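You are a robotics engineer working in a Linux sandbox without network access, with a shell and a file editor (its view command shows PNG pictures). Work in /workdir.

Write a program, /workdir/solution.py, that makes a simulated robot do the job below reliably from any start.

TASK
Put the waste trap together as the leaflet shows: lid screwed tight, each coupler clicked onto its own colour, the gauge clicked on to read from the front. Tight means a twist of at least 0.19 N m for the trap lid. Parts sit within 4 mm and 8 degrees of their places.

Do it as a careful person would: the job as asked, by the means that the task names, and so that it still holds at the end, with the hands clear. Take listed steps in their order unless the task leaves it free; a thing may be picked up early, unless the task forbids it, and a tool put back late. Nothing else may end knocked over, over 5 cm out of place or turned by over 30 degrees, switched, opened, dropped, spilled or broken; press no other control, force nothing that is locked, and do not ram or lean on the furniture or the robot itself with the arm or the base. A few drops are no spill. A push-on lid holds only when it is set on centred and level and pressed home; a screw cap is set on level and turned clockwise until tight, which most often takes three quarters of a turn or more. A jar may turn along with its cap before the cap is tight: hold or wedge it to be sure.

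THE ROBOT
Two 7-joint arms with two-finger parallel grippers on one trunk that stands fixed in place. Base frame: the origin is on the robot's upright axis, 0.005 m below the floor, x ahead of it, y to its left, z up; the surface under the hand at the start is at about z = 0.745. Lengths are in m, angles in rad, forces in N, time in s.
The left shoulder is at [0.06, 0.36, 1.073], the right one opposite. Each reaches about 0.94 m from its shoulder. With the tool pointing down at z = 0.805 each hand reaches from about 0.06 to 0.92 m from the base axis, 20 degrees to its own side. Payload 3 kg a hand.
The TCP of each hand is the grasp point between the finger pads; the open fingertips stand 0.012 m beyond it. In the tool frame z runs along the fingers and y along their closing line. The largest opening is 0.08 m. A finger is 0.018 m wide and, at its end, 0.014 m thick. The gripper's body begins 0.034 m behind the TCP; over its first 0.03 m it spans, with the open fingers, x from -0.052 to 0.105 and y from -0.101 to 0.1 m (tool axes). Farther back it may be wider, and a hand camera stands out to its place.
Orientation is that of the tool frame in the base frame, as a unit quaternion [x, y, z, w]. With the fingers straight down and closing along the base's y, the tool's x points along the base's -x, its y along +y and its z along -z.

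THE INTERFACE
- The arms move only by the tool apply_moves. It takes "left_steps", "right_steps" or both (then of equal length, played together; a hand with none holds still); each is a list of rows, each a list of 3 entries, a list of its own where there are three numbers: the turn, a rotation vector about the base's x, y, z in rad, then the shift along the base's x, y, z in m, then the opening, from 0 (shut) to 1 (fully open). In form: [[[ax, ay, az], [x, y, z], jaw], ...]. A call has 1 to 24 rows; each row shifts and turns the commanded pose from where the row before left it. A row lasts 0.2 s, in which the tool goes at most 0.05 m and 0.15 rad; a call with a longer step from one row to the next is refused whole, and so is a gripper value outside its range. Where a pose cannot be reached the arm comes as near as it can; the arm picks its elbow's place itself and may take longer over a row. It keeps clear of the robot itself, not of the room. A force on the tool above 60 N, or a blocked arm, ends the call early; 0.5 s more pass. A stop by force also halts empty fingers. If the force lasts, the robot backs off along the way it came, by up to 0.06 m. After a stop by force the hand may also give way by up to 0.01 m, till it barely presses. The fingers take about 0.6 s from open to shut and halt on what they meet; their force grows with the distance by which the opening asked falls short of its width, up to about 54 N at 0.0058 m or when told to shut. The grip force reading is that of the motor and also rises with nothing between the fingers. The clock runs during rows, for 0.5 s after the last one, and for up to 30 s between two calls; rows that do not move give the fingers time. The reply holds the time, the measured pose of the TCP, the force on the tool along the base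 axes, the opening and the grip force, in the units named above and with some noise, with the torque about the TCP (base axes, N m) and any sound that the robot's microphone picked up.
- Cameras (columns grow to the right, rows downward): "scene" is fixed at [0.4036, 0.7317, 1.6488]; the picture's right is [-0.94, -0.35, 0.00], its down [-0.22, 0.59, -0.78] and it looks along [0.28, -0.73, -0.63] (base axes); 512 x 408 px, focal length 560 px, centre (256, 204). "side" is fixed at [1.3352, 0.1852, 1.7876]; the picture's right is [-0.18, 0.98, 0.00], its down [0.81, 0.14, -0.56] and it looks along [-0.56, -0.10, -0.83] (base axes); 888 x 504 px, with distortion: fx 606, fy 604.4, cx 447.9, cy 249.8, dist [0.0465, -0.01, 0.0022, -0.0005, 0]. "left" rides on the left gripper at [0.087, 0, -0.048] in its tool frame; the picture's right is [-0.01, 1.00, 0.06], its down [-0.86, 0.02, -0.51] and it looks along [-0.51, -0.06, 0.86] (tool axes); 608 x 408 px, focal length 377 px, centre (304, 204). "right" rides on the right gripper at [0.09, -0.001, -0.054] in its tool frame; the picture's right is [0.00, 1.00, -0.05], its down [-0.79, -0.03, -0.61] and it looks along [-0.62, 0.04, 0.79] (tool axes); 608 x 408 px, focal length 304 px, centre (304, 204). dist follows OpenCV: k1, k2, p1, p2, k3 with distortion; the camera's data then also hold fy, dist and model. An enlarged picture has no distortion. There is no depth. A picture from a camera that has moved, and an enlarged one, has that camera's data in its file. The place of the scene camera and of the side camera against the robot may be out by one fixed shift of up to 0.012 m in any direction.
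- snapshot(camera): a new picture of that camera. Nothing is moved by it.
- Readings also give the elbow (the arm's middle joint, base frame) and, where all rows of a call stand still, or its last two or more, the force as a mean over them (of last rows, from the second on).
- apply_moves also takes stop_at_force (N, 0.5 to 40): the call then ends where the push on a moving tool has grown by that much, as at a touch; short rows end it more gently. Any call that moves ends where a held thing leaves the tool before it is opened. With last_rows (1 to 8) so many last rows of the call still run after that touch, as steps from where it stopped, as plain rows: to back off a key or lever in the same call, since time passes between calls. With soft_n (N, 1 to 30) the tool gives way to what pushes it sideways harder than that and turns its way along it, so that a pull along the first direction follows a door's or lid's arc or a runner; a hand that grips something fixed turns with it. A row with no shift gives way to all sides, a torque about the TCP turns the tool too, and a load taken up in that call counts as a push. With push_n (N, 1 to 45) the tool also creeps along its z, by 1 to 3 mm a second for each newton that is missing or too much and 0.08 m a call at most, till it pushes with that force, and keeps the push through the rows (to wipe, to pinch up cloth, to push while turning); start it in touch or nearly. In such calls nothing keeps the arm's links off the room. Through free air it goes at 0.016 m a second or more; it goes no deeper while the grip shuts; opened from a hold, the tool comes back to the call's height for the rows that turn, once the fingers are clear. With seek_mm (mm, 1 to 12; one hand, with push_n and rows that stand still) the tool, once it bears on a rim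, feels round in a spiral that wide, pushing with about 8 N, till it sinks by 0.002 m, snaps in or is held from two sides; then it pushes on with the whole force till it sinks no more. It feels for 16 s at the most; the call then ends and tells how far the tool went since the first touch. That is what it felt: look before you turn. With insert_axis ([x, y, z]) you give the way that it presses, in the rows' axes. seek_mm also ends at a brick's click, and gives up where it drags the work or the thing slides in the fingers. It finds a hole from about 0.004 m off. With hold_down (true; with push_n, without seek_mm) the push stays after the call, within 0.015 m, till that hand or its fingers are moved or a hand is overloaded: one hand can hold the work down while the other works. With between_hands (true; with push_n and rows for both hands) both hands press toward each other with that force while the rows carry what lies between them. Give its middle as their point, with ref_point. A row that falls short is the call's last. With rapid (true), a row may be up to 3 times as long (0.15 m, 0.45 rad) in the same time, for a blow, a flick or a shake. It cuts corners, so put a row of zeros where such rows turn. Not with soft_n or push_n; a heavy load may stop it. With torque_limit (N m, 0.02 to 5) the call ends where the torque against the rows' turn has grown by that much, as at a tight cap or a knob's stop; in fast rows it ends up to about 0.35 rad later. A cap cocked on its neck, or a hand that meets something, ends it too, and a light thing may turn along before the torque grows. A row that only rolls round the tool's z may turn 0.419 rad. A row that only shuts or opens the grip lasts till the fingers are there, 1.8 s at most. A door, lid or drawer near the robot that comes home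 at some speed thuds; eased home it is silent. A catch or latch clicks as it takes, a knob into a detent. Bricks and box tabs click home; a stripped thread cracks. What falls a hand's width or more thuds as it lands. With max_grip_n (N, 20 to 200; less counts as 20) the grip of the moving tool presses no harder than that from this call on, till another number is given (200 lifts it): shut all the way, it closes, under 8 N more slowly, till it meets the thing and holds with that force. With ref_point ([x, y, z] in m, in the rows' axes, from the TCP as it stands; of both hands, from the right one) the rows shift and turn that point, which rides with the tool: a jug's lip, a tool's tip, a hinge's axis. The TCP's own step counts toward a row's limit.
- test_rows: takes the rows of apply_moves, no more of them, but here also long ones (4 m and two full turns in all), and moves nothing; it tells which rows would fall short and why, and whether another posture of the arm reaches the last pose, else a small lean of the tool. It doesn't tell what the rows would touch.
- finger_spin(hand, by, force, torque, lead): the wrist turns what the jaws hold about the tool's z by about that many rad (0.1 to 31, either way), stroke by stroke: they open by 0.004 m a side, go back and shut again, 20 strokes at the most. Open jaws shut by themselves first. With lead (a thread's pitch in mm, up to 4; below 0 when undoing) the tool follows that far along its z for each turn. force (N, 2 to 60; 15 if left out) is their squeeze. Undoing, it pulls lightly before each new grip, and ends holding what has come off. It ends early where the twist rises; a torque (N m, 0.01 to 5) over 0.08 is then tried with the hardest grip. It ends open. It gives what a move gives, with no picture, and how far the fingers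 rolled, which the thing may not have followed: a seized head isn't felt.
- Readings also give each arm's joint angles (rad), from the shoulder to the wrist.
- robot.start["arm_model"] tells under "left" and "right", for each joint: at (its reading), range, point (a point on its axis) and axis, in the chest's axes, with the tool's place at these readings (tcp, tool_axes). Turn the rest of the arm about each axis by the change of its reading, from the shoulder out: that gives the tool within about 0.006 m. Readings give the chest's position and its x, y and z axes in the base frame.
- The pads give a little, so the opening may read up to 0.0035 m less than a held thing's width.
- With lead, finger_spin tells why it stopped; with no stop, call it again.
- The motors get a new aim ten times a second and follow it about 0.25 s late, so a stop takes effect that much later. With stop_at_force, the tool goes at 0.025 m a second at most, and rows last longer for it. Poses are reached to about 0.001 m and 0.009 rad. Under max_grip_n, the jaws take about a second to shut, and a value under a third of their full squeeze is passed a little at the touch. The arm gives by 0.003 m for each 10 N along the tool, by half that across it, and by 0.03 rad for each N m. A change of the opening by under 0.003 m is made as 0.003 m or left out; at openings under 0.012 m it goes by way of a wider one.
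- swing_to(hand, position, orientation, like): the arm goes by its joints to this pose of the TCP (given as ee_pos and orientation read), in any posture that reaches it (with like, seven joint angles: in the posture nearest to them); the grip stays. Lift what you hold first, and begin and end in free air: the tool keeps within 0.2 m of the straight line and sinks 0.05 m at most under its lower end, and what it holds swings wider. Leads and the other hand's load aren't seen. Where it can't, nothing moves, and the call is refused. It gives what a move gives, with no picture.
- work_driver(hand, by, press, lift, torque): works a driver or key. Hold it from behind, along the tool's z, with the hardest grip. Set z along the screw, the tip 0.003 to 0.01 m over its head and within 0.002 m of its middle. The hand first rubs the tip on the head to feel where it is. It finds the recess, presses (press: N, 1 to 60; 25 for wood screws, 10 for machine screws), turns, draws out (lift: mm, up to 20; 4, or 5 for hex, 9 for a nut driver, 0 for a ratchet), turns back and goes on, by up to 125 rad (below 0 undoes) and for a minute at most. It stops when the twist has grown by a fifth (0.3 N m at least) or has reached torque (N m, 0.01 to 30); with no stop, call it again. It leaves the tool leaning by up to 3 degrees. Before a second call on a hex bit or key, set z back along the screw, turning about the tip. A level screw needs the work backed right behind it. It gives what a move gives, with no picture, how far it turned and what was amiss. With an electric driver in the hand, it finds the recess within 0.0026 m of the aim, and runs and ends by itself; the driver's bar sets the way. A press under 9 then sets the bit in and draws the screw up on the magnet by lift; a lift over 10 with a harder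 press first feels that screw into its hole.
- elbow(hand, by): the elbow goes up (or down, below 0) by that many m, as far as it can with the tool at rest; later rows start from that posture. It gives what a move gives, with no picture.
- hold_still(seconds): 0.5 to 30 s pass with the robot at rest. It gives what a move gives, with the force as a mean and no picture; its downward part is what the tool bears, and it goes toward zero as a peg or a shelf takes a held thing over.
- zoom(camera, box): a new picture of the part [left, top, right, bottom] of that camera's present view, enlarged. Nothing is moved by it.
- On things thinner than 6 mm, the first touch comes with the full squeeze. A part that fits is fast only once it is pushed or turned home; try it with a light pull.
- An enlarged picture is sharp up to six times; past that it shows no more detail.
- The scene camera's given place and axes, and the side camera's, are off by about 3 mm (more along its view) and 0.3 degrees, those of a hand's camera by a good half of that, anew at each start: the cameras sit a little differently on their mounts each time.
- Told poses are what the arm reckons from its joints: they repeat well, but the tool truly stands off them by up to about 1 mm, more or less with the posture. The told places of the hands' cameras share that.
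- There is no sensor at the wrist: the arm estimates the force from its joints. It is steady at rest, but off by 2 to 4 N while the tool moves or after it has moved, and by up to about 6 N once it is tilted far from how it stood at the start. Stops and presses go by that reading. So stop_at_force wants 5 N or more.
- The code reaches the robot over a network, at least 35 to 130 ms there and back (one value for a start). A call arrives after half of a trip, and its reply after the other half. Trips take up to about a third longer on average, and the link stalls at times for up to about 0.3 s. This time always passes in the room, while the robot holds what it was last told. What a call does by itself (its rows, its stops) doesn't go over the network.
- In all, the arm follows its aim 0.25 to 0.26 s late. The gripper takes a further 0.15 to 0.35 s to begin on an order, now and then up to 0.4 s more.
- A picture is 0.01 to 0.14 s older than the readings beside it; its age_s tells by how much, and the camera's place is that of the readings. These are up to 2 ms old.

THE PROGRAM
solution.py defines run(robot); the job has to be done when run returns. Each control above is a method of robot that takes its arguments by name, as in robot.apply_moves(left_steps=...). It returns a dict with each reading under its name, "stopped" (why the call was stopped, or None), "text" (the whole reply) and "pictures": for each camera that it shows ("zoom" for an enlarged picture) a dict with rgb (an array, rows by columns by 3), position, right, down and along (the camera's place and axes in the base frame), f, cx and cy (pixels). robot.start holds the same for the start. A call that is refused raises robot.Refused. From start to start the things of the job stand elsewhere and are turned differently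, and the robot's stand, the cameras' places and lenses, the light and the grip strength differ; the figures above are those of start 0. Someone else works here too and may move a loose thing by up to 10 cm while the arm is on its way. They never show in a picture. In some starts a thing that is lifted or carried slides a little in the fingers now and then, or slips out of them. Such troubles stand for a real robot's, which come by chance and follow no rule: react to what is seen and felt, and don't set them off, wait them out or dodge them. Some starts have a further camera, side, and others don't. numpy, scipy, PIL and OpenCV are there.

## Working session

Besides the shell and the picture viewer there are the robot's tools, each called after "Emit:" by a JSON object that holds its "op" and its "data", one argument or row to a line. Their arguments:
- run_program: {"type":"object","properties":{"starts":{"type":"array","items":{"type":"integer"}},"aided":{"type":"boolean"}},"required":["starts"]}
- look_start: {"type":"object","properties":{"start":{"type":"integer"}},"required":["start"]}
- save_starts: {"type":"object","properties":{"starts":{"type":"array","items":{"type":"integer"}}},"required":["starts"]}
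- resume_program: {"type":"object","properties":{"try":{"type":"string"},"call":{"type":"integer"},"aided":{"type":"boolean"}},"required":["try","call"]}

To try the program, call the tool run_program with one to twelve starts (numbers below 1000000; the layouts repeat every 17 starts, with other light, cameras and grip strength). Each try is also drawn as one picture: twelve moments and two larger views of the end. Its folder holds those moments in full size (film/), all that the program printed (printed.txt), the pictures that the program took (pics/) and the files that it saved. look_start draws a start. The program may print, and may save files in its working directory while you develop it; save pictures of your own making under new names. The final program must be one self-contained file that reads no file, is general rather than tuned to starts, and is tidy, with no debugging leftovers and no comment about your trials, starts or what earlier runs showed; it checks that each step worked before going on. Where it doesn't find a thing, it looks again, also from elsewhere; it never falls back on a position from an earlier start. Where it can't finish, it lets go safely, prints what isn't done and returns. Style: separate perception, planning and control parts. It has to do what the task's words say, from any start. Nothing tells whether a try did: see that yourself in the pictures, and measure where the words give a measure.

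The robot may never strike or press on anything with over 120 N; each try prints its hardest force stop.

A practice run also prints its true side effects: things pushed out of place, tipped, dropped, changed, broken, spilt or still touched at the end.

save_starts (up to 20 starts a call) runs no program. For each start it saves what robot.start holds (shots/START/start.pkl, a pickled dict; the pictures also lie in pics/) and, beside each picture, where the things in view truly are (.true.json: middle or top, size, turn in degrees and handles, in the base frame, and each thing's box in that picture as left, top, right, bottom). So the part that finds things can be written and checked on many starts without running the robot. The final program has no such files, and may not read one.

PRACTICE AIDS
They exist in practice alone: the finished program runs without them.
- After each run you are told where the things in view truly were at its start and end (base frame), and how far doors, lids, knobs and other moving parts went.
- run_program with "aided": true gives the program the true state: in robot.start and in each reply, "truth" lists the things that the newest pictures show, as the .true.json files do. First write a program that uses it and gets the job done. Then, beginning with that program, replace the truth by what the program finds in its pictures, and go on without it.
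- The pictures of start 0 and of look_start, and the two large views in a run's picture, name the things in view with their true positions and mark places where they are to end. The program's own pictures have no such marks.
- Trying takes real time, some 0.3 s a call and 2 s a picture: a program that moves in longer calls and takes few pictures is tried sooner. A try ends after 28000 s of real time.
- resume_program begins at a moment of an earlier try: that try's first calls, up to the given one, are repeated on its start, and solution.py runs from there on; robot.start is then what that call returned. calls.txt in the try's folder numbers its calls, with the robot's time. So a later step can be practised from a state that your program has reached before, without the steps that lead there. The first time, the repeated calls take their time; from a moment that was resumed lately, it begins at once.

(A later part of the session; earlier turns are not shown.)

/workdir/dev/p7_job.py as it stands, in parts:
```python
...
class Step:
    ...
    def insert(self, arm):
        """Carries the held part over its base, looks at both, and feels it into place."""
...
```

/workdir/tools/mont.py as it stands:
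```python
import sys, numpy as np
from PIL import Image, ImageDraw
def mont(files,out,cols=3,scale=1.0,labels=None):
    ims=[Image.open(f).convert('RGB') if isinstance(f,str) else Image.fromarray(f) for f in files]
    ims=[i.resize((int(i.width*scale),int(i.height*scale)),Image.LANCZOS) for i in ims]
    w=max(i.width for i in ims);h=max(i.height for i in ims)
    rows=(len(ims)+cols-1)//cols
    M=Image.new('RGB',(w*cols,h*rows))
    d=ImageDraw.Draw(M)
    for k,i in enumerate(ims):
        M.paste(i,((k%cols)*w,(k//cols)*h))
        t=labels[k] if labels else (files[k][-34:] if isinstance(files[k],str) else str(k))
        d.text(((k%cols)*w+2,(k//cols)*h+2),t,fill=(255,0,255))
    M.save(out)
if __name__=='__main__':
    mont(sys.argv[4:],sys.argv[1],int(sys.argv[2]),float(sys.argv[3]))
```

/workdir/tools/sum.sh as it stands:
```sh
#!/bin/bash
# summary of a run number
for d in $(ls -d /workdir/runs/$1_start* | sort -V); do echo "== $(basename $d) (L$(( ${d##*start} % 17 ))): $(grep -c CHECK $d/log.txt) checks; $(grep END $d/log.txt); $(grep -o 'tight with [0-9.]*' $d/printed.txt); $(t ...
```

Emit:
{"op": "run_program", "data": {
  "starts": [312,313,314,315,316,317,318,319,320,321,322,323]
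}}

```text
start 312: the program ran to its end; ended at 635 s after 366 calls; force stops 0; side effects: none; picture: runs/046_start312/film.png
truly, at the start (base frame, m): waste trap holder middle [0.763, 0.157, 0.777], turned -86.0 degrees; waste jar middle [0.73, 0.476, 0.797], turned -76.0 degrees; float ball middle [0.623, 0.35, 0.764], turned -79.0 degrees; strainer basket middle [0.749, 0.374, 0.77], turned -79.0 degrees; pleated filter middle [0.604, 0.453, 0.768], turned -79.0 degrees; trap lid middle [0.814, -0.043, 0.763], turned -79.0 degrees; hose coupler middle [0.691, -0.056, 0.76], turned -79.0 degrees; hose coupler middle [0.701, -0.112, 0.76], turned -79.0 degrees; vacuum gauge middle [0.817, -0.143, 0.76], turned -79.0 degrees; fittings tray middle [0.764, -0.1, 0.746], turned -79.0 degrees; jar tray middle [0.676, 0.413, 0.746], turned -79.0 degrees; blue plug middle [0.899, -0.318, 0.747], turned 97.0 degrees; yellow plug middle [0.921, -0.297, 0.747], turned 98.0 degrees; blue plug middle [0.904, -0.343, 0.747], turned 96.0 degrees; red plug middle [0.943, -0.277, 0.747], turned -70.0 degrees; green plug middle [0.964, -0.257, 0.747], turned -77.0 degrees
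truly, at the end (base frame, m): waste trap holder middle [0.763, 0.158, 0.777], turned -87.0 degrees; waste jar middle [0.762, 0.189, 0.806], turned -87.0 degrees; float ball middle [0.76, 0.197, 0.784], turned -78.0 degrees; strainer basket middle [0.761, 0.188, 0.843], turned -91.0 degrees; pleated filter middle [0.761, 0.189, 0.845], turned -91.0 degrees; trap lid middle [0.762, 0.189, 0.866], turned 167.0 degrees; hose coupler middle [0.778, 0.185, 0.892], turned -49.0 degrees; hose coupler middle [0.745, 0.193, 0.892], turned -73.0 degrees; vacuum gauge middle [0.766, 0.102, 0.82], turned -87.0 degrees; jar tray middle [0.676, 0.413, 0.746], turned -79.0 degrees
jar: it slipped out of the fingers
basket: the basket is not where it was expected
The lid is tight with 0.51 N m.
The waste trap is together.

start 313: the program ran to its end; ended at 675 s after 402 calls; force stops 0; side effects: none; picture: runs/046_start313/film.png
truly, at the start (base frame, m): waste trap holder middle [0.812, 0.143, 0.772], turned -86.0 degrees; waste jar middle [0.809, 0.484, 0.793], turned -84.0 degrees; float ball middle [0.695, 0.373, 0.76], turned -87.0 degrees; strainer basket middle [0.815, 0.38, 0.766], turned -87.0 degrees; pleated filter middle [0.689, 0.478, 0.763], turned -87.0 degrees; trap lid middle [0.836, -0.06, 0.758], turned -87.0 degrees; hose coupler middle [0.719, -0.057, 0.756], turned -87.0 degrees; hose coupler middle [0.722, -0.114, 0.756], turned -87.0 degrees; vacuum gauge middle [0.827, -0.16, 0.756], turned -87.0 degrees; fittings tray middle [0.782, -0.11, 0.741], turned -87.0 degrees; jar tray middle [0.752, 0.429, 0.741], turned -87.0 degrees
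truly, at the end (base frame, m): waste trap holder middle [0.811, 0.143, 0.772], turned -87.0 degrees; waste jar middle [0.809, 0.174, 0.802], turned -87.0 degrees; float ball middle [0.807, 0.172, 0.78], turned -73.0 degrees; strainer basket middle [0.808, 0.174, 0.839], turned -135.0 degrees; pleated filter middle [0.809, 0.174, 0.841], turned -36.0 degrees; trap lid middle [0.809, 0.174, 0.862], turned 169.0 degrees; hose coupler middle [0.826, 0.171, 0.888], turned 70.0 degrees; hose coupler middle [0.792, 0.177, 0.888], turned -77.0 degrees; vacuum gauge middle [0.813, 0.087, 0.816], turned -88.0 degrees; jar tray middle [0.752, 0.429, 0.741], turned -87.0 degrees
The lid is tight with 0.96 N m.
The waste trap is together.

start 314: the program ran to its end; ended at 577 s after 345 calls; force stops 0; side effects: none; picture: runs/046_start314/film.png
truly, at the start (base frame, m): waste trap holder middle [0.8, 0.153, 0.777], turned -82.0 degrees; waste jar middle [0.743, 0.48, 0.796], turned -77.0 degrees; float ball middle [0.637, 0.358, 0.768], turned -80.0 degrees; strainer basket middle [0.761, 0.38, 0.772], turned -80.0 degrees; pleated filter middle [0.62, 0.459, 0.77], turned -80.0 degrees; trap lid middle [0.823, -0.059, 0.766], turned -79.0 degrees; hose coupler middle [0.703, -0.074, 0.763], turned -79.0 degrees; hose coupler middle [0.713, -0.128, 0.763], turned -79.0 degrees; vacuum gauge middle [0.827, -0.158, 0.763], turned -79.0 degrees; jar tray middle [0.69, 0.419, 0.75], turned -80.0 degrees; fittings tray middle [0.775, -0.116, 0.75], turned -79.0 degrees
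truly, at the end (base frame, m): waste trap holder middle [0.8, 0.153, 0.777], turned -82.0 degrees; waste jar middle [0.796, 0.181, 0.803], turned -83.0 degrees; float ball middle [0.798, 0.181, 0.784], turned -76.0 degrees; strainer basket middle [0.796, 0.181, 0.836], turned -42.0 degrees; pleated filter middle [0.797, 0.18, 0.838], turned -53.0 degrees; trap lid middle [0.796, 0.181, 0.856], turned 63.0 degrees; hose coupler middle [0.789, 0.168, 0.879], turned -86.0 degrees; hose coupler middle [0.803, 0.195, 0.879], turned -57.0 degrees; vacuum gauge middle [0.807, 0.104, 0.816], turned -83.0 degrees; jar tray middle [0.69, 0.419, 0.75], turned -80.0 degrees
The lid is tight with 0.52 N m.
The waste trap is together.

start 315: the program ran to its end; ended at 971 s after 543 calls; force stops 0; side effects: none; picture: runs/046_start315/film.png
truly, at the start (base frame, m): waste trap holder middle [0.731, 0.3, 0.767], turned -71.0 degrees; waste jar middle [0.69, 0.579, 0.785], turned -73.0 degrees; float ball middle [0.597, 0.442, 0.757], turned -76.0 degrees; strainer basket middle [0.717, 0.473, 0.762], turned -76.0 degrees; pleated filter middle [0.57, 0.549, 0.76], turned -76.0 degrees; trap lid middle [0.813, 0.038, 0.755], turned -77.0 degrees; hose coupler middle [0.694, 0.021, 0.753], turned -77.0 degrees; hose coupler middle [0.708, -0.037, 0.753], turned -77.0 degrees; vacuum gauge middle [0.823, -0.067, 0.753], turned -77.0 degrees; fittings tray middle [0.768, -0.023, 0.741], turned -77.0 degrees; jar tray middle [0.643, 0.511, 0.741], turned -76.0 degrees
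truly, at the end (base frame, m): waste trap holder middle [0.731, 0.3, 0.767], turned -72.0 degrees; waste jar middle [0.722, 0.326, 0.792], turned -74.0 degrees; float ball middle [0.721, 0.333, 0.773], turned -65.0 degrees; strainer basket middle [0.722, 0.326, 0.825], turned -90.0 degrees; pleated filter middle [0.722, 0.325, 0.826], turned -92.0 degrees; trap lid middle [0.722, 0.326, 0.845], turned 176.0 degrees; hose coupler middle [0.737, 0.325, 0.868], turned -71.0 degrees; hose coupler middle [0.707, 0.327, 0.868], turned -23.0 degrees; vacuum gauge middle [0.745, 0.253, 0.805], turned -69.0 degrees; jar tray middle [0.643, 0.511, 0.741], turned -76.0 degrees
lid: it slipped out of the fingers
The lid is tight with 0.72 N m.
gauge: it slipped out of the fingers
The waste trap is together.

start 316: the program ran to its end; ended at 803 s after 442 calls; force stops 0; side effects: none; picture: runs/046_start316/film.png
truly, at the start (base frame, m): waste trap holder middle [0.741, 0.271, 0.782], turned -41.0 degrees; waste jar middle [0.686, 0.614, 0.803], turned -73.0 degrees; float ball middle [0.593, 0.482, 0.771], turned -76.0 degrees; strainer basket middle [0.711, 0.511, 0.776], turned -76.0 degrees; pleated filter middle [0.568, 0.585, 0.774], turned -76.0 degrees; trap lid middle [0.811, 0.083, 0.769], turned -76.0 degrees; hose coupler middle [0.695, 0.065, 0.766], turned -76.0 degrees; hose coupler middle [0.708, 0.009, 0.766], turned -76.0 degrees; vacuum gauge middle [0.821, -0.018, 0.766], turned -76.0 degrees; jar tray middle [0.639, 0.548, 0.752], turned -76.0 degrees
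truly, at the end (base frame, m): waste trap holder middle [0.741, 0.271, 0.782], turned -41.0 degrees; waste jar middle [0.718, 0.292, 0.811], turned -42.0 degrees; float ball middle [0.717, 0.292, 0.79], turned -68.0 degrees; strainer basket middle [0.717, 0.293, 0.848], turned -89.0 degrees; pleated filter middle [0.718, 0.292, 0.85], turned -89.0 degrees; trap lid middle [0.718, 0.292, 0.87], turned 162.0 degrees; hose coupler middle [0.734, 0.286, 0.896], turned -65.0 degrees; hose coupler middle [0.702, 0.297, 0.896], turned -75.0 degrees; vacuum gauge middle [0.782, 0.235, 0.826], turned -41.0 degrees; jar tray middle [0.639, 0.548, 0.752], turned -76.0 degrees
The lid is tight with 0.33 N m.
gauge: it slipped out of the fingers
The waste trap is together.

start 317: the program ran to its end; ended at 728 s after 410 calls; force stops 0; side effects: none; picture: runs/046_start317/film.png
truly, at the start (base frame, m): waste trap holder middle [0.805, -0.005, 0.776], turned -111.0 degrees; waste jar middle [0.817, 0.28, 0.796], turned -84.0 degrees; float ball middle [0.699, 0.173, 0.765], turned -87.0 degrees; strainer basket middle [0.822, 0.179, 0.77], turned -87.0 degrees; pleated filter middle [0.694, 0.275, 0.768], turned -87.0 degrees; trap lid middle [0.839, -0.264, 0.763], turned -87.0 degrees; hose coupler middle [0.72, -0.26, 0.761], turned -87.0 degrees; hose coupler middle [0.723, -0.316, 0.761], turned -87.0 degrees; vacuum gauge middle [0.829, -0.361, 0.761], turned -87.0 degrees; jar tray middle [0.758, 0.227, 0.747], turned -87.0 degrees; fittings tray middle [0.784, -0.313, 0.747], turned -87.0 degrees
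truly, at the end (base frame, m): waste trap holder middle [0.805, -0.005, 0.776], turned -111.0 degrees; waste jar middle [0.815, 0.023, 0.804], turned -113.0 degrees; float ball middle [0.812, 0.027, 0.783], turned 95.0 degrees; strainer basket middle [0.816, 0.024, 0.84], turned -150.0 degrees; pleated filter middle [0.816, 0.024, 0.841], turned 120.0 degrees; trap lid middle [0.815, 0.023, 0.861], turned -170.0 degrees; hose coupler middle [0.831, 0.026, 0.886], turned 102.0 degrees; hose coupler middle [0.799, 0.02, 0.886], turned 100.0 degrees; vacuum gauge middle [0.785, -0.054, 0.818], turned -113.0 degrees
filter: the filter is not where it was expected
The lid is tight with 0.87 N m.
The waste trap is together.

start 318: the program ran to its end; ended at 716 s after 414 calls; force stops 0; side effects: none; picture: runs/046_start318/film.png
truly, at the start (base frame, m): waste trap holder middle [0.831, -0.145, 0.779], turned -76.0 degrees; waste jar middle [0.912, 0.148, 0.798], turned -99.0 degrees; float ball middle [0.769, 0.074, 0.768], turned -102.0 degrees; strainer basket middle [0.89, 0.048, 0.773], turned -102.0 degrees; pleated filter middle [0.791, 0.174, 0.771], turned -102.0 degrees; trap lid middle [0.797, -0.364, 0.766], turned -103.0 degrees; hose coupler middle [0.684, -0.328, 0.764], turned -103.0 degrees; hose coupler middle [0.671, -0.382, 0.764], turned -103.0 degrees; vacuum gauge middle [0.761, -0.456, 0.764], turned -103.0 degrees; fittings tray middle [0.731, -0.396, 0.751], turned -103.0 degrees
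truly, at the end (base frame, m): waste trap holder middle [0.83, -0.146, 0.779], turned -76.0 degrees; waste jar middle [0.823, -0.117, 0.806], turned -78.0 degrees; float ball middle [0.818, -0.12, 0.785], turned -147.0 degrees; strainer basket middle [0.824, -0.118, 0.84], turned -119.0 degrees; pleated filter middle [0.823, -0.117, 0.842], turned 151.0 degrees; trap lid middle [0.823, -0.117, 0.861], turned -109.0 degrees; hose coupler middle [0.828, -0.102, 0.885], turned 85.0 degrees; hose coupler middle [0.818, -0.132, 0.885], turned 165.0 degrees; vacuum gauge middle [0.843, -0.195, 0.819], turned -77.0 degrees; fittings tray middle [0.731, -0.396, 0.751], turned -103.0 degrees
The lid is tight with 0.83 N m.
The waste trap is together.

start 319: the program ran to its end; ended at 592 s after 353 calls; force stops 0; side effects: none; picture: runs/046_start319/film.png
truly, at the start (base frame, m): waste trap holder middle [0.821, -0.006, 0.779], turned -80.0 degrees; waste jar middle [0.813, 0.342, 0.8], turned -86.0 degrees; float ball middle [0.69, 0.235, 0.767], turned -89.0 degrees; strainer basket middle [0.816, 0.238, 0.773], turned -89.0 degrees; pleated filter middle [0.688, 0.339, 0.77], turned -89.0 degrees; trap lid middle [0.829, -0.201, 0.766], turned -92.0 degrees; hose coupler middle [0.709, -0.186, 0.763], turned -92.0 degrees; hose coupler middle [0.706, -0.243, 0.763], turned -92.0 degrees; vacuum gauge middle [0.81, -0.299, 0.763], turned -92.0 degrees; fittings tray middle [0.769, -0.246, 0.748], turned -92.0 degrees; jar tray middle [0.752, 0.288, 0.748], turned -89.0 degrees
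truly, at the end (base frame, m): waste trap holder middle [0.82, -0.006, 0.779], turned -82.0 degrees; waste jar middle [0.815, 0.025, 0.809], turned -83.0 degrees; float ball middle [0.812, 0.019, 0.786], turned 85.0 degrees; strainer basket middle [0.814, 0.025, 0.846], turned 25.0 degrees; pleated filter middle [0.815, 0.027, 0.848], turned 102.0 degrees; trap lid middle [0.815, 0.025, 0.869], turned -86.0 degrees; hose coupler middle [0.814, 0.042, 0.895], turned 108.0 degrees; hose coupler middle [0.816, 0.008, 0.895], turned -52.0 degrees; vacuum gauge middle [0.827, -0.061, 0.823], turned -83.0 degrees
The lid is tight with 0.58 N m.
The waste trap is together.

start 320: the program ran to its end; ended at 633 s after 384 calls; force stops 0; side effects: none; picture: runs/046_start320/film.png
truly, at the start (base frame, m): waste trap holder middle [0.833, -0.186, 0.782], turned -78.0 degrees; waste jar middle [0.896, 0.117, 0.8], turned -98.0 degrees; float ball middle [0.751, 0.037, 0.771], turned -101.0 degrees; strainer basket middle [0.875, 0.013, 0.776], turned -101.0 degrees; pleated filter middle [0.771, 0.141, 0.774], turned -101.0 degrees; trap lid middle [0.798, -0.384, 0.769], turned -98.0 degrees; hose coupler middle [0.679, -0.356, 0.767], turned -98.0 degrees; hose coupler middle [0.671, -0.414, 0.767], turned -98.0 degrees; vacuum gauge middle [0.769, -0.482, 0.767], turned -98.0 degrees; fittings tray middle [0.733, -0.423, 0.754], turned -98.0 degrees
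truly, at the end (base frame, m): waste trap holder middle [0.833, -0.186, 0.782], turned -78.0 degrees; waste jar middle [0.826, -0.157, 0.808], turned -78.0 degrees; float ball middle [0.826, -0.163, 0.788], turned -124.0 degrees; strainer basket middle [0.825, -0.157, 0.842], turned -119.0 degrees; pleated filter middle [0.825, -0.157, 0.844], turned -123.0 degrees; trap lid middle [0.826, -0.157, 0.863], turned -61.0 degrees; hose coupler middle [0.819, -0.144, 0.887], turned -180.0 degrees; hose coupler middle [0.834, -0.171, 0.887], turned -179.0 degrees; vacuum gauge middle [0.843, -0.236, 0.821], turned -78.0 degrees; fittings tray middle [0.733, -0.423, 0.754], turned -98.0 degrees
The lid is tight with 0.73 N m.
The waste trap is together.

start 321: the program ran to its end; ended at 601 s after 370 calls; force stops 0; side effects: none; picture: runs/046_start321/film.png
truly, at the start (base frame, m): waste trap holder middle [0.748, 0.267, 0.772], turned -43.0 degrees; waste jar middle [0.704, 0.597, 0.791], turned -75.0 degrees; float ball middle [0.599, 0.47, 0.761], turned -78.0 degrees; strainer basket middle [0.725, 0.496, 0.766], turned -78.0 degrees; pleated filter middle [0.578, 0.571, 0.764], turned -78.0 degrees; trap lid middle [0.811, 0.057, 0.759], turned -78.0 degrees; hose coupler middle [0.688, 0.041, 0.757], turned -78.0 degrees; hose coupler middle [0.699, -0.014, 0.757], turned -78.0 degrees; vacuum gauge middle [0.816, -0.042, 0.757], turned -78.0 degrees; jar tray middle [0.652, 0.534, 0.743], turned -78.0 degrees; fittings tray middle [0.762, -0.001, 0.743], turned -78.0 degrees
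truly, at the end (base frame, m): waste trap holder middle [0.748, 0.267, 0.772], turned -43.0 degrees; waste jar middle [0.726, 0.287, 0.799], turned -45.0 degrees; float ball middle [0.726, 0.286, 0.779], turned -92.0 degrees; strainer basket middle [0.726, 0.288, 0.834], turned -93.0 degrees; pleated filter middle [0.726, 0.287, 0.835], turned -93.0 degrees; trap lid middle [0.726, 0.287, 0.855], turned 18.0 degrees; hose coupler middle [0.711, 0.282, 0.879], turned -70.0 degrees; hose coupler middle [0.741, 0.292, 0.879], turned -43.0 degrees; vacuum gauge middle [0.785, 0.232, 0.812], turned -44.0 degrees; jar tray middle [0.652, 0.534, 0.743], turned -78.0 degrees
The lid is tight with 0.82 N m.
The waste trap is together.

start 322: the program ran to its end; ended at 797 s after 461 calls; force stops 0; side effects: none; picture: runs/046_start322/film.png
truly, at the start (base frame, m): waste trap holder middle [0.818, 0.142, 0.767], turned -65.0 degrees; waste jar middle [0.746, 0.464, 0.786], turned -74.0 degrees; float ball middle [0.653, 0.333, 0.757], turned -77.0 degrees; strainer basket middle [0.77, 0.361, 0.762], turned -77.0 degrees; pleated filter middle [0.629, 0.436, 0.759], turned -77.0 degrees; trap lid middle [0.877, -0.058, 0.755], turned -85.0 degrees; hose coupler middle [0.76, -0.059, 0.752], turned -85.0 degrees; hose coupler middle [0.765, -0.116, 0.752], turned -85.0 degrees; vacuum gauge middle [0.872, -0.16, 0.752], turned -85.0 degrees; jar tray middle [0.699, 0.399, 0.739], turned -77.0 degrees; fittings tray middle [0.825, -0.111, 0.739], turned -85.0 degrees
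truly, at the end (base frame, m): waste trap holder middle [0.817, 0.141, 0.767], turned -66.0 degrees; waste jar middle [0.805, 0.168, 0.794], turned -67.0 degrees; float ball middle [0.801, 0.162, 0.773], turned -61.0 degrees; strainer basket middle [0.805, 0.169, 0.828], turned -21.0 degrees; pleated filter middle [0.805, 0.169, 0.83], turned -34.0 degrees; trap lid middle [0.805, 0.168, 0.849], turned -62.0 degrees; hose coupler middle [0.797, 0.182, 0.873], turned -94.0 degrees; hose coupler middle [0.812, 0.154, 0.873], turned -76.0 degrees; vacuum gauge middle [0.838, 0.095, 0.807], turned -67.0 degrees; jar tray middle [0.699, 0.399, 0.739], turned -77.0 degrees
The lid is tight with 0.51 N m.
gauge: it slipped out of the fingers
The waste trap is together.

start 323: the program ran to its end; ended at 576 s after 346 calls; force stops 0; side effects: none; picture: runs/046_start323/film.png
truly, at the start (base frame, m): waste trap holder middle [0.792, -0.277, 0.779], turned -84.0 degrees; waste jar middle [0.906, 0.068, 0.798], turned -102.0 degrees; float ball middle [0.761, -0.005, 0.769], turned -105.0 degrees; strainer basket middle [0.878, -0.037, 0.774], turned -105.0 degrees; pleated filter middle [0.789, 0.1, 0.771], turned -105.0 degrees; trap lid middle [0.766, -0.467, 0.767], turned -105.0 degrees; hose coupler middle [0.656, -0.428, 0.764], turned -105.0 degrees; hose coupler middle [0.641, -0.485, 0.764], turned -105.0 degrees; vacuum gauge middle [0.727, -0.564, 0.764], turned -105.0 degrees; fittings tray middle [0.7, -0.501, 0.751], turned -105.0 degrees
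truly, at the end (base frame, m): waste trap holder middle [0.791, -0.277, 0.779], turned -86.0 degrees; waste jar middle [0.788, -0.248, 0.806], turned -88.0 degrees; float ball middle [0.789, -0.244, 0.785], turned -123.0 degrees; strainer basket middle [0.789, -0.247, 0.84], turned -120.0 degrees; pleated filter middle [0.79, -0.248, 0.842], turned -121.0 degrees; trap lid middle [0.788, -0.248, 0.861], turned -156.0 degrees; hose coupler middle [0.803, -0.241, 0.885], turned -41.0 degrees; hose coupler middle [0.774, -0.254, 0.885], turned -91.0 degrees; vacuum gauge middle [0.794, -0.328, 0.819], turned -86.0 degrees; fittings tray middle [0.7, -0.501, 0.751], turned -105.0 degrees
The lid is tight with 0.59 N m.
The waste trap is together.
```

```bash
cd /workdir; tools/sum.sh 046 130 4 | cut -c1-150; grep -n "twist\|press" runs/046_start316/log.txt | sed -n 1,22p | cut -c1-130; python3 - <<'E'
import glob,sys
sys.path.insert(0,'tools')
from mont import mont
fs=[]
for d in sorted(glob.glob('runs/046_*')):
    fs+=[sorted(glob.glob(d+'/v*whitecoupler.jpg'))[-1],sorted(glob.glob(d+'/v*_gauge.jpg'))[-1]]
mont(fs,'tmp/m.png',6,0.42)
E
ls runs/046_start316 runs/046_start316/film | grep -v "^[vds][0-9]"
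```

```text
== 046_start312 (L6): 8 checks; 366 635s END pics 131 real 868 cpu 83; tight with 0.51; The waste trap is together.
51 114s TROUBLE it slipped out of the fingers
74 152s   INSPECT jar in pocket True 0.72 at [760.8 190.3 806.2] y-86
96 183s    ! ['heard: thud']
105 192s TROUBLE the basket is not where it was expected
== 046_start313 (L7): 8 checks; 402 675s END pics 140 real 900 cpu 106; tight with 0.96; The waste trap is together.
172 285s   INSPECT lid True 0.89 at [674.7  60.9 754.4] y30
370 618s   INSPECT gauge True 0.99 at [735.8 -44.9 755.5] y130
== 046_start314 (L8): 8 checks; 345 577s END pics 121 real 836 cpu 91; tight with 0.52; The waste trap is together.
78 144s    ! ['heard: thud']
312 522s   INSPECT gauge True 0.99 at [721.2 -60.9 763.5] y110
== 046_start315 (L9): 8 checks; 543 970s END pics 194 real 1330 cpu 206; tight with 0.72; The waste trap is together.
140 226s TROUBLE it slipped out of the fingers
167 269s   INSPECT lid True 0.92 at [809.7  38.5 754.9] y-77
355 594s TROUBLE it slipped out of the fingers
386 644s   INSPECT gauge False 0.15 at [843.1 -40.1 753.3] y-90
== 046_start316 (L10): 8 checks; 442 803s END pics 159 real 1159 cpu 193; tight with 0.33; The waste trap is together.
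80 147s    ! ['heard: thud']
327 570s   INSPECT gauge True 0.99 at [689.4  -0.8 766.8] y59
339 594s TROUBLE it slipped out of the fingers
367 641s   INSPECT gauge False 0.09 at [ 927.1 -342.7  773.7] y-90
== 046_start317 (L11): 8 checks; 410 728s END pics 132 real 1028 cpu 86; tight with 0.87; The waste trap is together.
114 202s TROUBLE the filter is not where it was expected
142 250s   INSPECT filter True 0.92 at [761.2 222.2 768.7] y-90
== 046_start318 (L12): 8 checks; 414 716s END pics 134 real 1035 cpu 90; tight with 0.83; The waste trap is together.
74 162s   INSPECT jar True 0.74 at [705.  -45.2 794.6] y171
== 046_start319 (L13): 8 checks; 353 592s END pics 115 real 856 cpu 83; tight with 0.58; The waste trap is together.
80 154s    ! ['heard: thud']
== 046_start320 (L14): 8 checks; 384 633s END pics 131 real 895 cpu 89; tight with 0.73; The waste trap is together.
75 158s   INSPECT jar True 0.77 at [ 676.  -165.4  797. ] y170
== 046_start321 (L15): 8 checks; 370 601s END pics 124 real 865 cpu 91; tight with 0.82; The waste trap is together.
336 542s   INSPECT gauge True 0.99 at [704.7 -45.2 757.3] y110
== 046_start322 (L16): 8 checks; 461 797s END pics 164 real 1089 cpu 132; tight with 0.51; The waste trap is together.
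170 282s   INSPECT lid True 0.85 at [690.1  28.7 751.2] y-140
351 594s TROUBLE it slipped out of the fingers
381 648s   INSPECT gauge True 0.99 at [ 849.8 -150.6  751.6] y-102
417 718s   INSPECT gauge True 0.98 at [735.5 -45.  751.9] y160
== 046_start323 (L0): 8 checks; 346 576s END pics 124 real 820 cpu 84; tight with 0.59; The waste trap is together.
74 151s   INSPECT jar True 0.75 at [ 688.8 -150.9  793.8] y-70
118 209s    ! ['heard: thud']
90:165 281s    press  F[-2.  -2.6 15.4] tw0.13 w62.0 z877.4 strain[2.1 0.2 8.5] q1 0.1
91:166 286s    twist 1.40 F[-3.2 -2.9 13.4] tw0.05 w62.0 z876.8 strain[1.8 0.6 8.5] q1 -0.0
92:167 287s    press  F[-5.1 -2.7 19.2] tw0.05 w62.0 z876.7 strain[ 2.5  0.6 11. ] q1 -0.0
93:168 292s    twist 1.40 F[-2.8  2.  16.7] tw-0.01 w62.0 z875.8 strain[ 3.1  1.1 10.7] q1 -0.1
94:169 293s    press  F[-1.3  1.4 18.1] tw-0.02 w62.0 z875.8 strain[ 3.2  1.1 11.5] q1 -0.1
95:170 299s    twist 1.40 F[ 0.7  0.2 15. ] tw-0.02 w62.0 z875.0 strain[ 3.1  0.3 11.3] q1 -0.3
101:183 324s    press  F[ 3.7 -1.7 16.3] tw-0.04 w62.6 z876.1 strain[1.3 0.6 9.2] q1 0.1
102:184 329s    twist 1.40 F[-1.5  0.  15.1] tw-0.04 w62.6 z875.4 strain[1.5 0.7 9.1] q1 -0.1
103:185 330s    press  F[ 0.3 -0.5 18.5] tw-0.02 w62.6 z875.4 strain[ 1.9  0.6 11.2] q1 -0.1
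104:186 335s    twist 1.40 F[-4.2  0.4 18.2] tw0.03 w62.6 z874.6 strain[ 1.8  0.1 11. ] q1 -0.2
105:187 336s    press  F[-4.   0.4 18.4] tw0.03 w62.6 z874.6 strain[ 2.   0.1 11.4] q1 -0.2
106:188 341s    twist 1.39 F[ 0.4  2.7 14.4] tw-0.08 w62.6 z873.7 strain[ 1.9 -0.2 11.1] q1 -0.4
112:201 366s    press  F[ 1.5 -1.5 15.4] tw-0.03 w62.0 z872.4 strain[ 2.3 -0.4  7.9] q1 0.0
113:202 372s    twist 1.39 F[-2.9  0.5 14.7] tw-0.02 w62.0 z871.5 strain[ 2.5 -0.2  7.6] q1 -0.1
114:203 373s    press  F[-1.9  0.1 18. ] tw-0.02 w62.0 z871.5 strain[ 2.9 -0.3  9.4] q1 -0.1
115:204 378s    twist 1.41 F[ 0.1  0.5 15.8] tw-0.06 w62.0 z870.9 strain[ 3.1 -0.7  9.4] q1 -0.2
116:205 379s    press  F[ 0.   0.3 18.4] tw-0.07 w62.0 z870.9 strain[ 3.6 -0.7 10.6] q1 -0.2
117:206 384s    twist 1.39 F[ 0.7 -0.2 15.1] tw-0.05 w62.0 z870.5 strain[ 3.3 -1.1 10.8] q1 -0.4
123:219 408s    press  F[ 0.6 -1.5 15.4] tw0.09 w62.0 z871.6 strain[ 2.3 -0.1  9.4] q1 0.0
124:220 413s    twist 1.40 F[ 1.3 -2.5 15.1] tw-0.23 w62.0 z870.7 strain[2.  0.1 9.1] q1 -0.1
125:221 414s    press  F[ 0.1 -2.6 18.8] tw-0.23 w62.0 z870.7 strain[ 2.4  0.1 11.2] q1 -0.1
127:222 420s    twist 0.94 F[ 1.1 -2.3  1.3] tw-0.03 w62.0 z870.3 strain[0. 0. 0.] q1 -0.2
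runs/046_start316:
calls.txt
film
film.png
log.txt
pics
printed.txt
solution.py

runs/046_start316/film:
00_0s.png
01_31s.png
02_87s.png
03_114s.png
04_142s.png
05_191s.png
06_251s.png
07_320s.png
08_404s.png
09_501s.png
10_676s.png
11_803s.png
```

View /workdir/tmp/m.png

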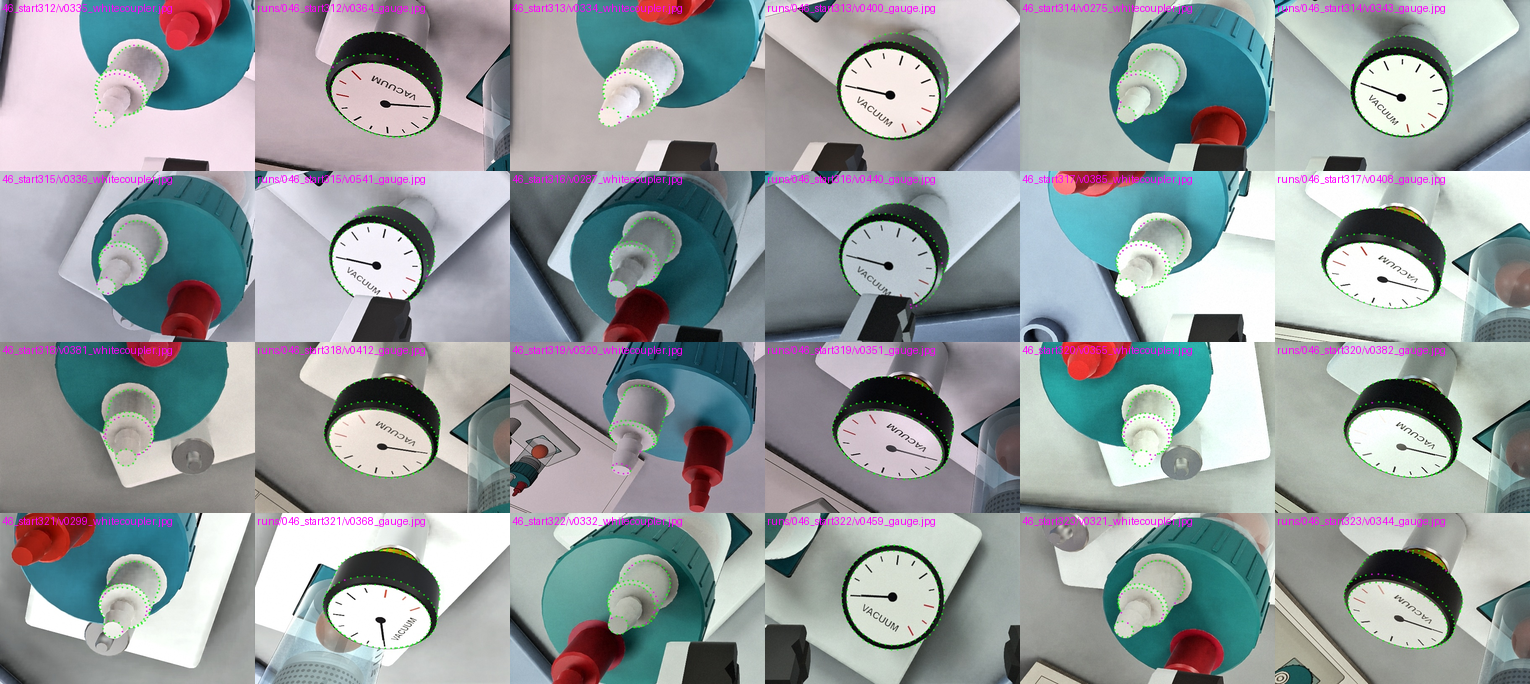

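```bash
cd /workdir; sed -n 126,140p runs/046_start316/log.txt | cut -c1-190; sed -n '/PLAN jar/,/PLAN ball/p' runs/046_start312/log.txt | cut -c1-200; sed -n '/594s TROUBLE/,$p' runs/046_start315/log.txt | grep -v "look\|lower\|close\|press" | cut -c1-130 | head -40
```

```text
222 420s    ! ['stopped in row 16 (left hand): the torque grew by the amount asked; the commanded pose is now the measured one']
222 420s    twist 0.94 F[ 1.1 -2.3  1.3] tw-0.03 w62.0 z870.3 strain[0. 0. 0.] q1 -0.2
223 422s    press  F[-0.4 -1.6 18.8] tw-0.07 w62.0 z870.2 strain[ 2.1 -0.2  8.9] q1 -0.2
224 423s    twist 0.01 F[-1.  -1.6 18.9] tw0.16 w62.0 z870.1 strain[ 2.4 -0.2  8.8] q1 -0.2
225 424s    twist 0.02 F[-1.4 -0.1 19.1] tw0.14 w62.0 z870.1 strain[ 2.4 -0.2  8.8] q1 -0.2
226 425s    twist 0.01 F[-2.6  0.2 19.2] tw0.12 w62.0 z870.1 strain[ 2.4 -0.3  8.8] q1 -0.2
227 426s    twist 0.02 F[ 0.5 -0.1 17.9] tw0.26 w62.0 z870.1 strain[ 2.3 -0.3  8.8] q1 -0.2
228 426s    twist 0.01 F[-0.3 -1.  18.4] tw0.21 w62.0 z870.1 strain[ 2.3 -0.3  8.8] q1 -0.2
229 427s    twist 0.02 F[-0.5  0.5 18. ] tw0.26 w62.0 z870.1 strain[ 2.3 -0.3  8.8] q1 -0.2
232 430s   peel q0.92 gap 6.7 lean 0.29
234 431s   look lid 1 e0.89 c0.97 last0.89 sh1.00 at [717.4 292.5 869.8] y161
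236 434s   look lid 2 e0.87 c0.98 last0.84 sh0.85 at [717.8 292.3 869.3] y161
236 434s CHECK lid [ 0.4 -0.2 -0.2] yaw -157.6
236 434s PLAN red coupler left tilt -0.2 cost 0.1 
239 439s   look red coupler 1 e0.96 c0.87 last0.96 sh1.00 at [695.2  65.4 765.6] y-90
35 85s PLAN jar left tilt -0.2 cost 0.1 
40 98s   look jar 1 e0.75 c0.92 last0.75 sh1.00 at [728.9 477.2 798.6] y-78
42 100s   look jar 2 e0.72 c0.95 last0.70 sh1.00 at [729.2 476.9 797.7] y-77
43 104s    lower [ 0.   0.1 -1.5] F[2.2 1.  0.3] tw0.03 w80.0 z829.8 strain[ 0.   0.1 -1.5] q1 -0.0
44 104s   look jar 3 e0.73 c0.98 last0.76 sh0.66 at [729.4 476.7 797.2] y-77
45 106s    close  F[ 2.3  1.2 -0.4] tw-0.02 w58.2 z830.2 strain[ 0.1  0.1 -1.1] q1 -0.0
48 109s   look holder 1 e0.64 c0.99 last0.64 sh0.82 at [762.9 158.3 776.6] y-86
50 111s   look holder 2 e0.69 c0.93 last0.71 sh0.76 at [763.1 158.3 777.1] y-86
51 114s    ! ['stopped in row 7 (left hand): the held thing left the tool; the commanded pose is now the measured one']
51 114s TROUBLE it slipped out of the fingers
65 135s   INSPECT holder True 0.79 at [763.5 157.6 776.2] y-86
74 152s   INSPECT jar in pocket True 0.72 at [760.8 190.3 806.2] y-86
75 152s   look jar 1 e0.79 c1.00 last0.79 sh1.00 at [761.3 189.5 808.3] y-86
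77 155s   look jar 2 e0.78 c1.00 last0.74 sh1.00 at [761.  189.8 807.5] y-87
77 155s CHECK jar [-0.3 -0.2  0. ] yaw 0.0
77 155s PLAN ball left tilt 0.0 cost 0.0 
355 594s TROUBLE it slipped out of the fingers
372 618s   INSPECT holder True 0.80 at [730.3 299.4 766.6] y-72
378 628s   find gauge q0.40 [839.1 -42.3 753.4] lean 0
386 644s   INSPECT gauge False 0.15 at [843.1 -40.1 753.3] y-90
386 644s   find gauge q0.42 [840.5 -41.1 751.4] lean 0
386 644s   find gauge q0.43 [838.4 -42.  753.5] lean 20
386 644s   find gauge q0.00 [  0.    0.  753.2] lean 54
386 644s   find gauge q0.73 [519.5  49.  755.9] lean 72
386 644s   find gauge q0.78 [837.2 -44.4 756.7] lean 88
386 644s   find gauge q0.58 [834.9 -46.  759.4] lean 106
386 644s   find gauge q0.57 [845.2 -40.6 755.5] lean 163
386 644s   find gauge q0.51 [851.2 -41.4 751. ] lean 180
395 690s   INSPECT gauge True 0.88 at [837.  -44.9 758.1] y-138
404 704s PLAN gauge right tilt -1.9 cost 3.8 via [702.7 -37.7] lean 90
417 749s   load q0.79/1.00 gauge 49 moved [ 0.2 -0.2 -0.5] at [690.6 -46.4 788.9] y49
433 775s   INSPECT gauge True 0.88 at [689.3 -42.4 758.2] y24
442 789s PLAN gauge right tilt -1.3 cost 2.3 via [738.4 -65.9] lean 28
454 815s   load q0.98/0.95 gauge 44 moved [-0.  0.  0.] at [735.6 -60.2 786.3] y120
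470 842s   INSPECT gauge True 0.91 at [726.6 -57.  754.7] y19
479 860s PLAN gauge right tilt 0.4 cost 0.6 via [763.5  44.1] lean 7
491 885s   load q0.84/0.96 gauge 45 moved [ 0.2  0.1 -0.3] at [765.7  44.6 783.2] y-90
509 917s   INSPECT gauge True 0.99 at [762.9  43.5 753.4] y-90
509 917s PLAN gauge left tilt -0.3 cost 0.3 
526 947s   load q0.85/0.96 gauge 121 moved [ 0.4 -0.2  0.2] at [745.7 252.6 826. ] y-72
535 959s    ! ['heard: snap']
541 965s CHECK gauge [-0.  -0.4  0.8] yaw 3.7
543 970s END pics 194 real 1330 cpu 206
```

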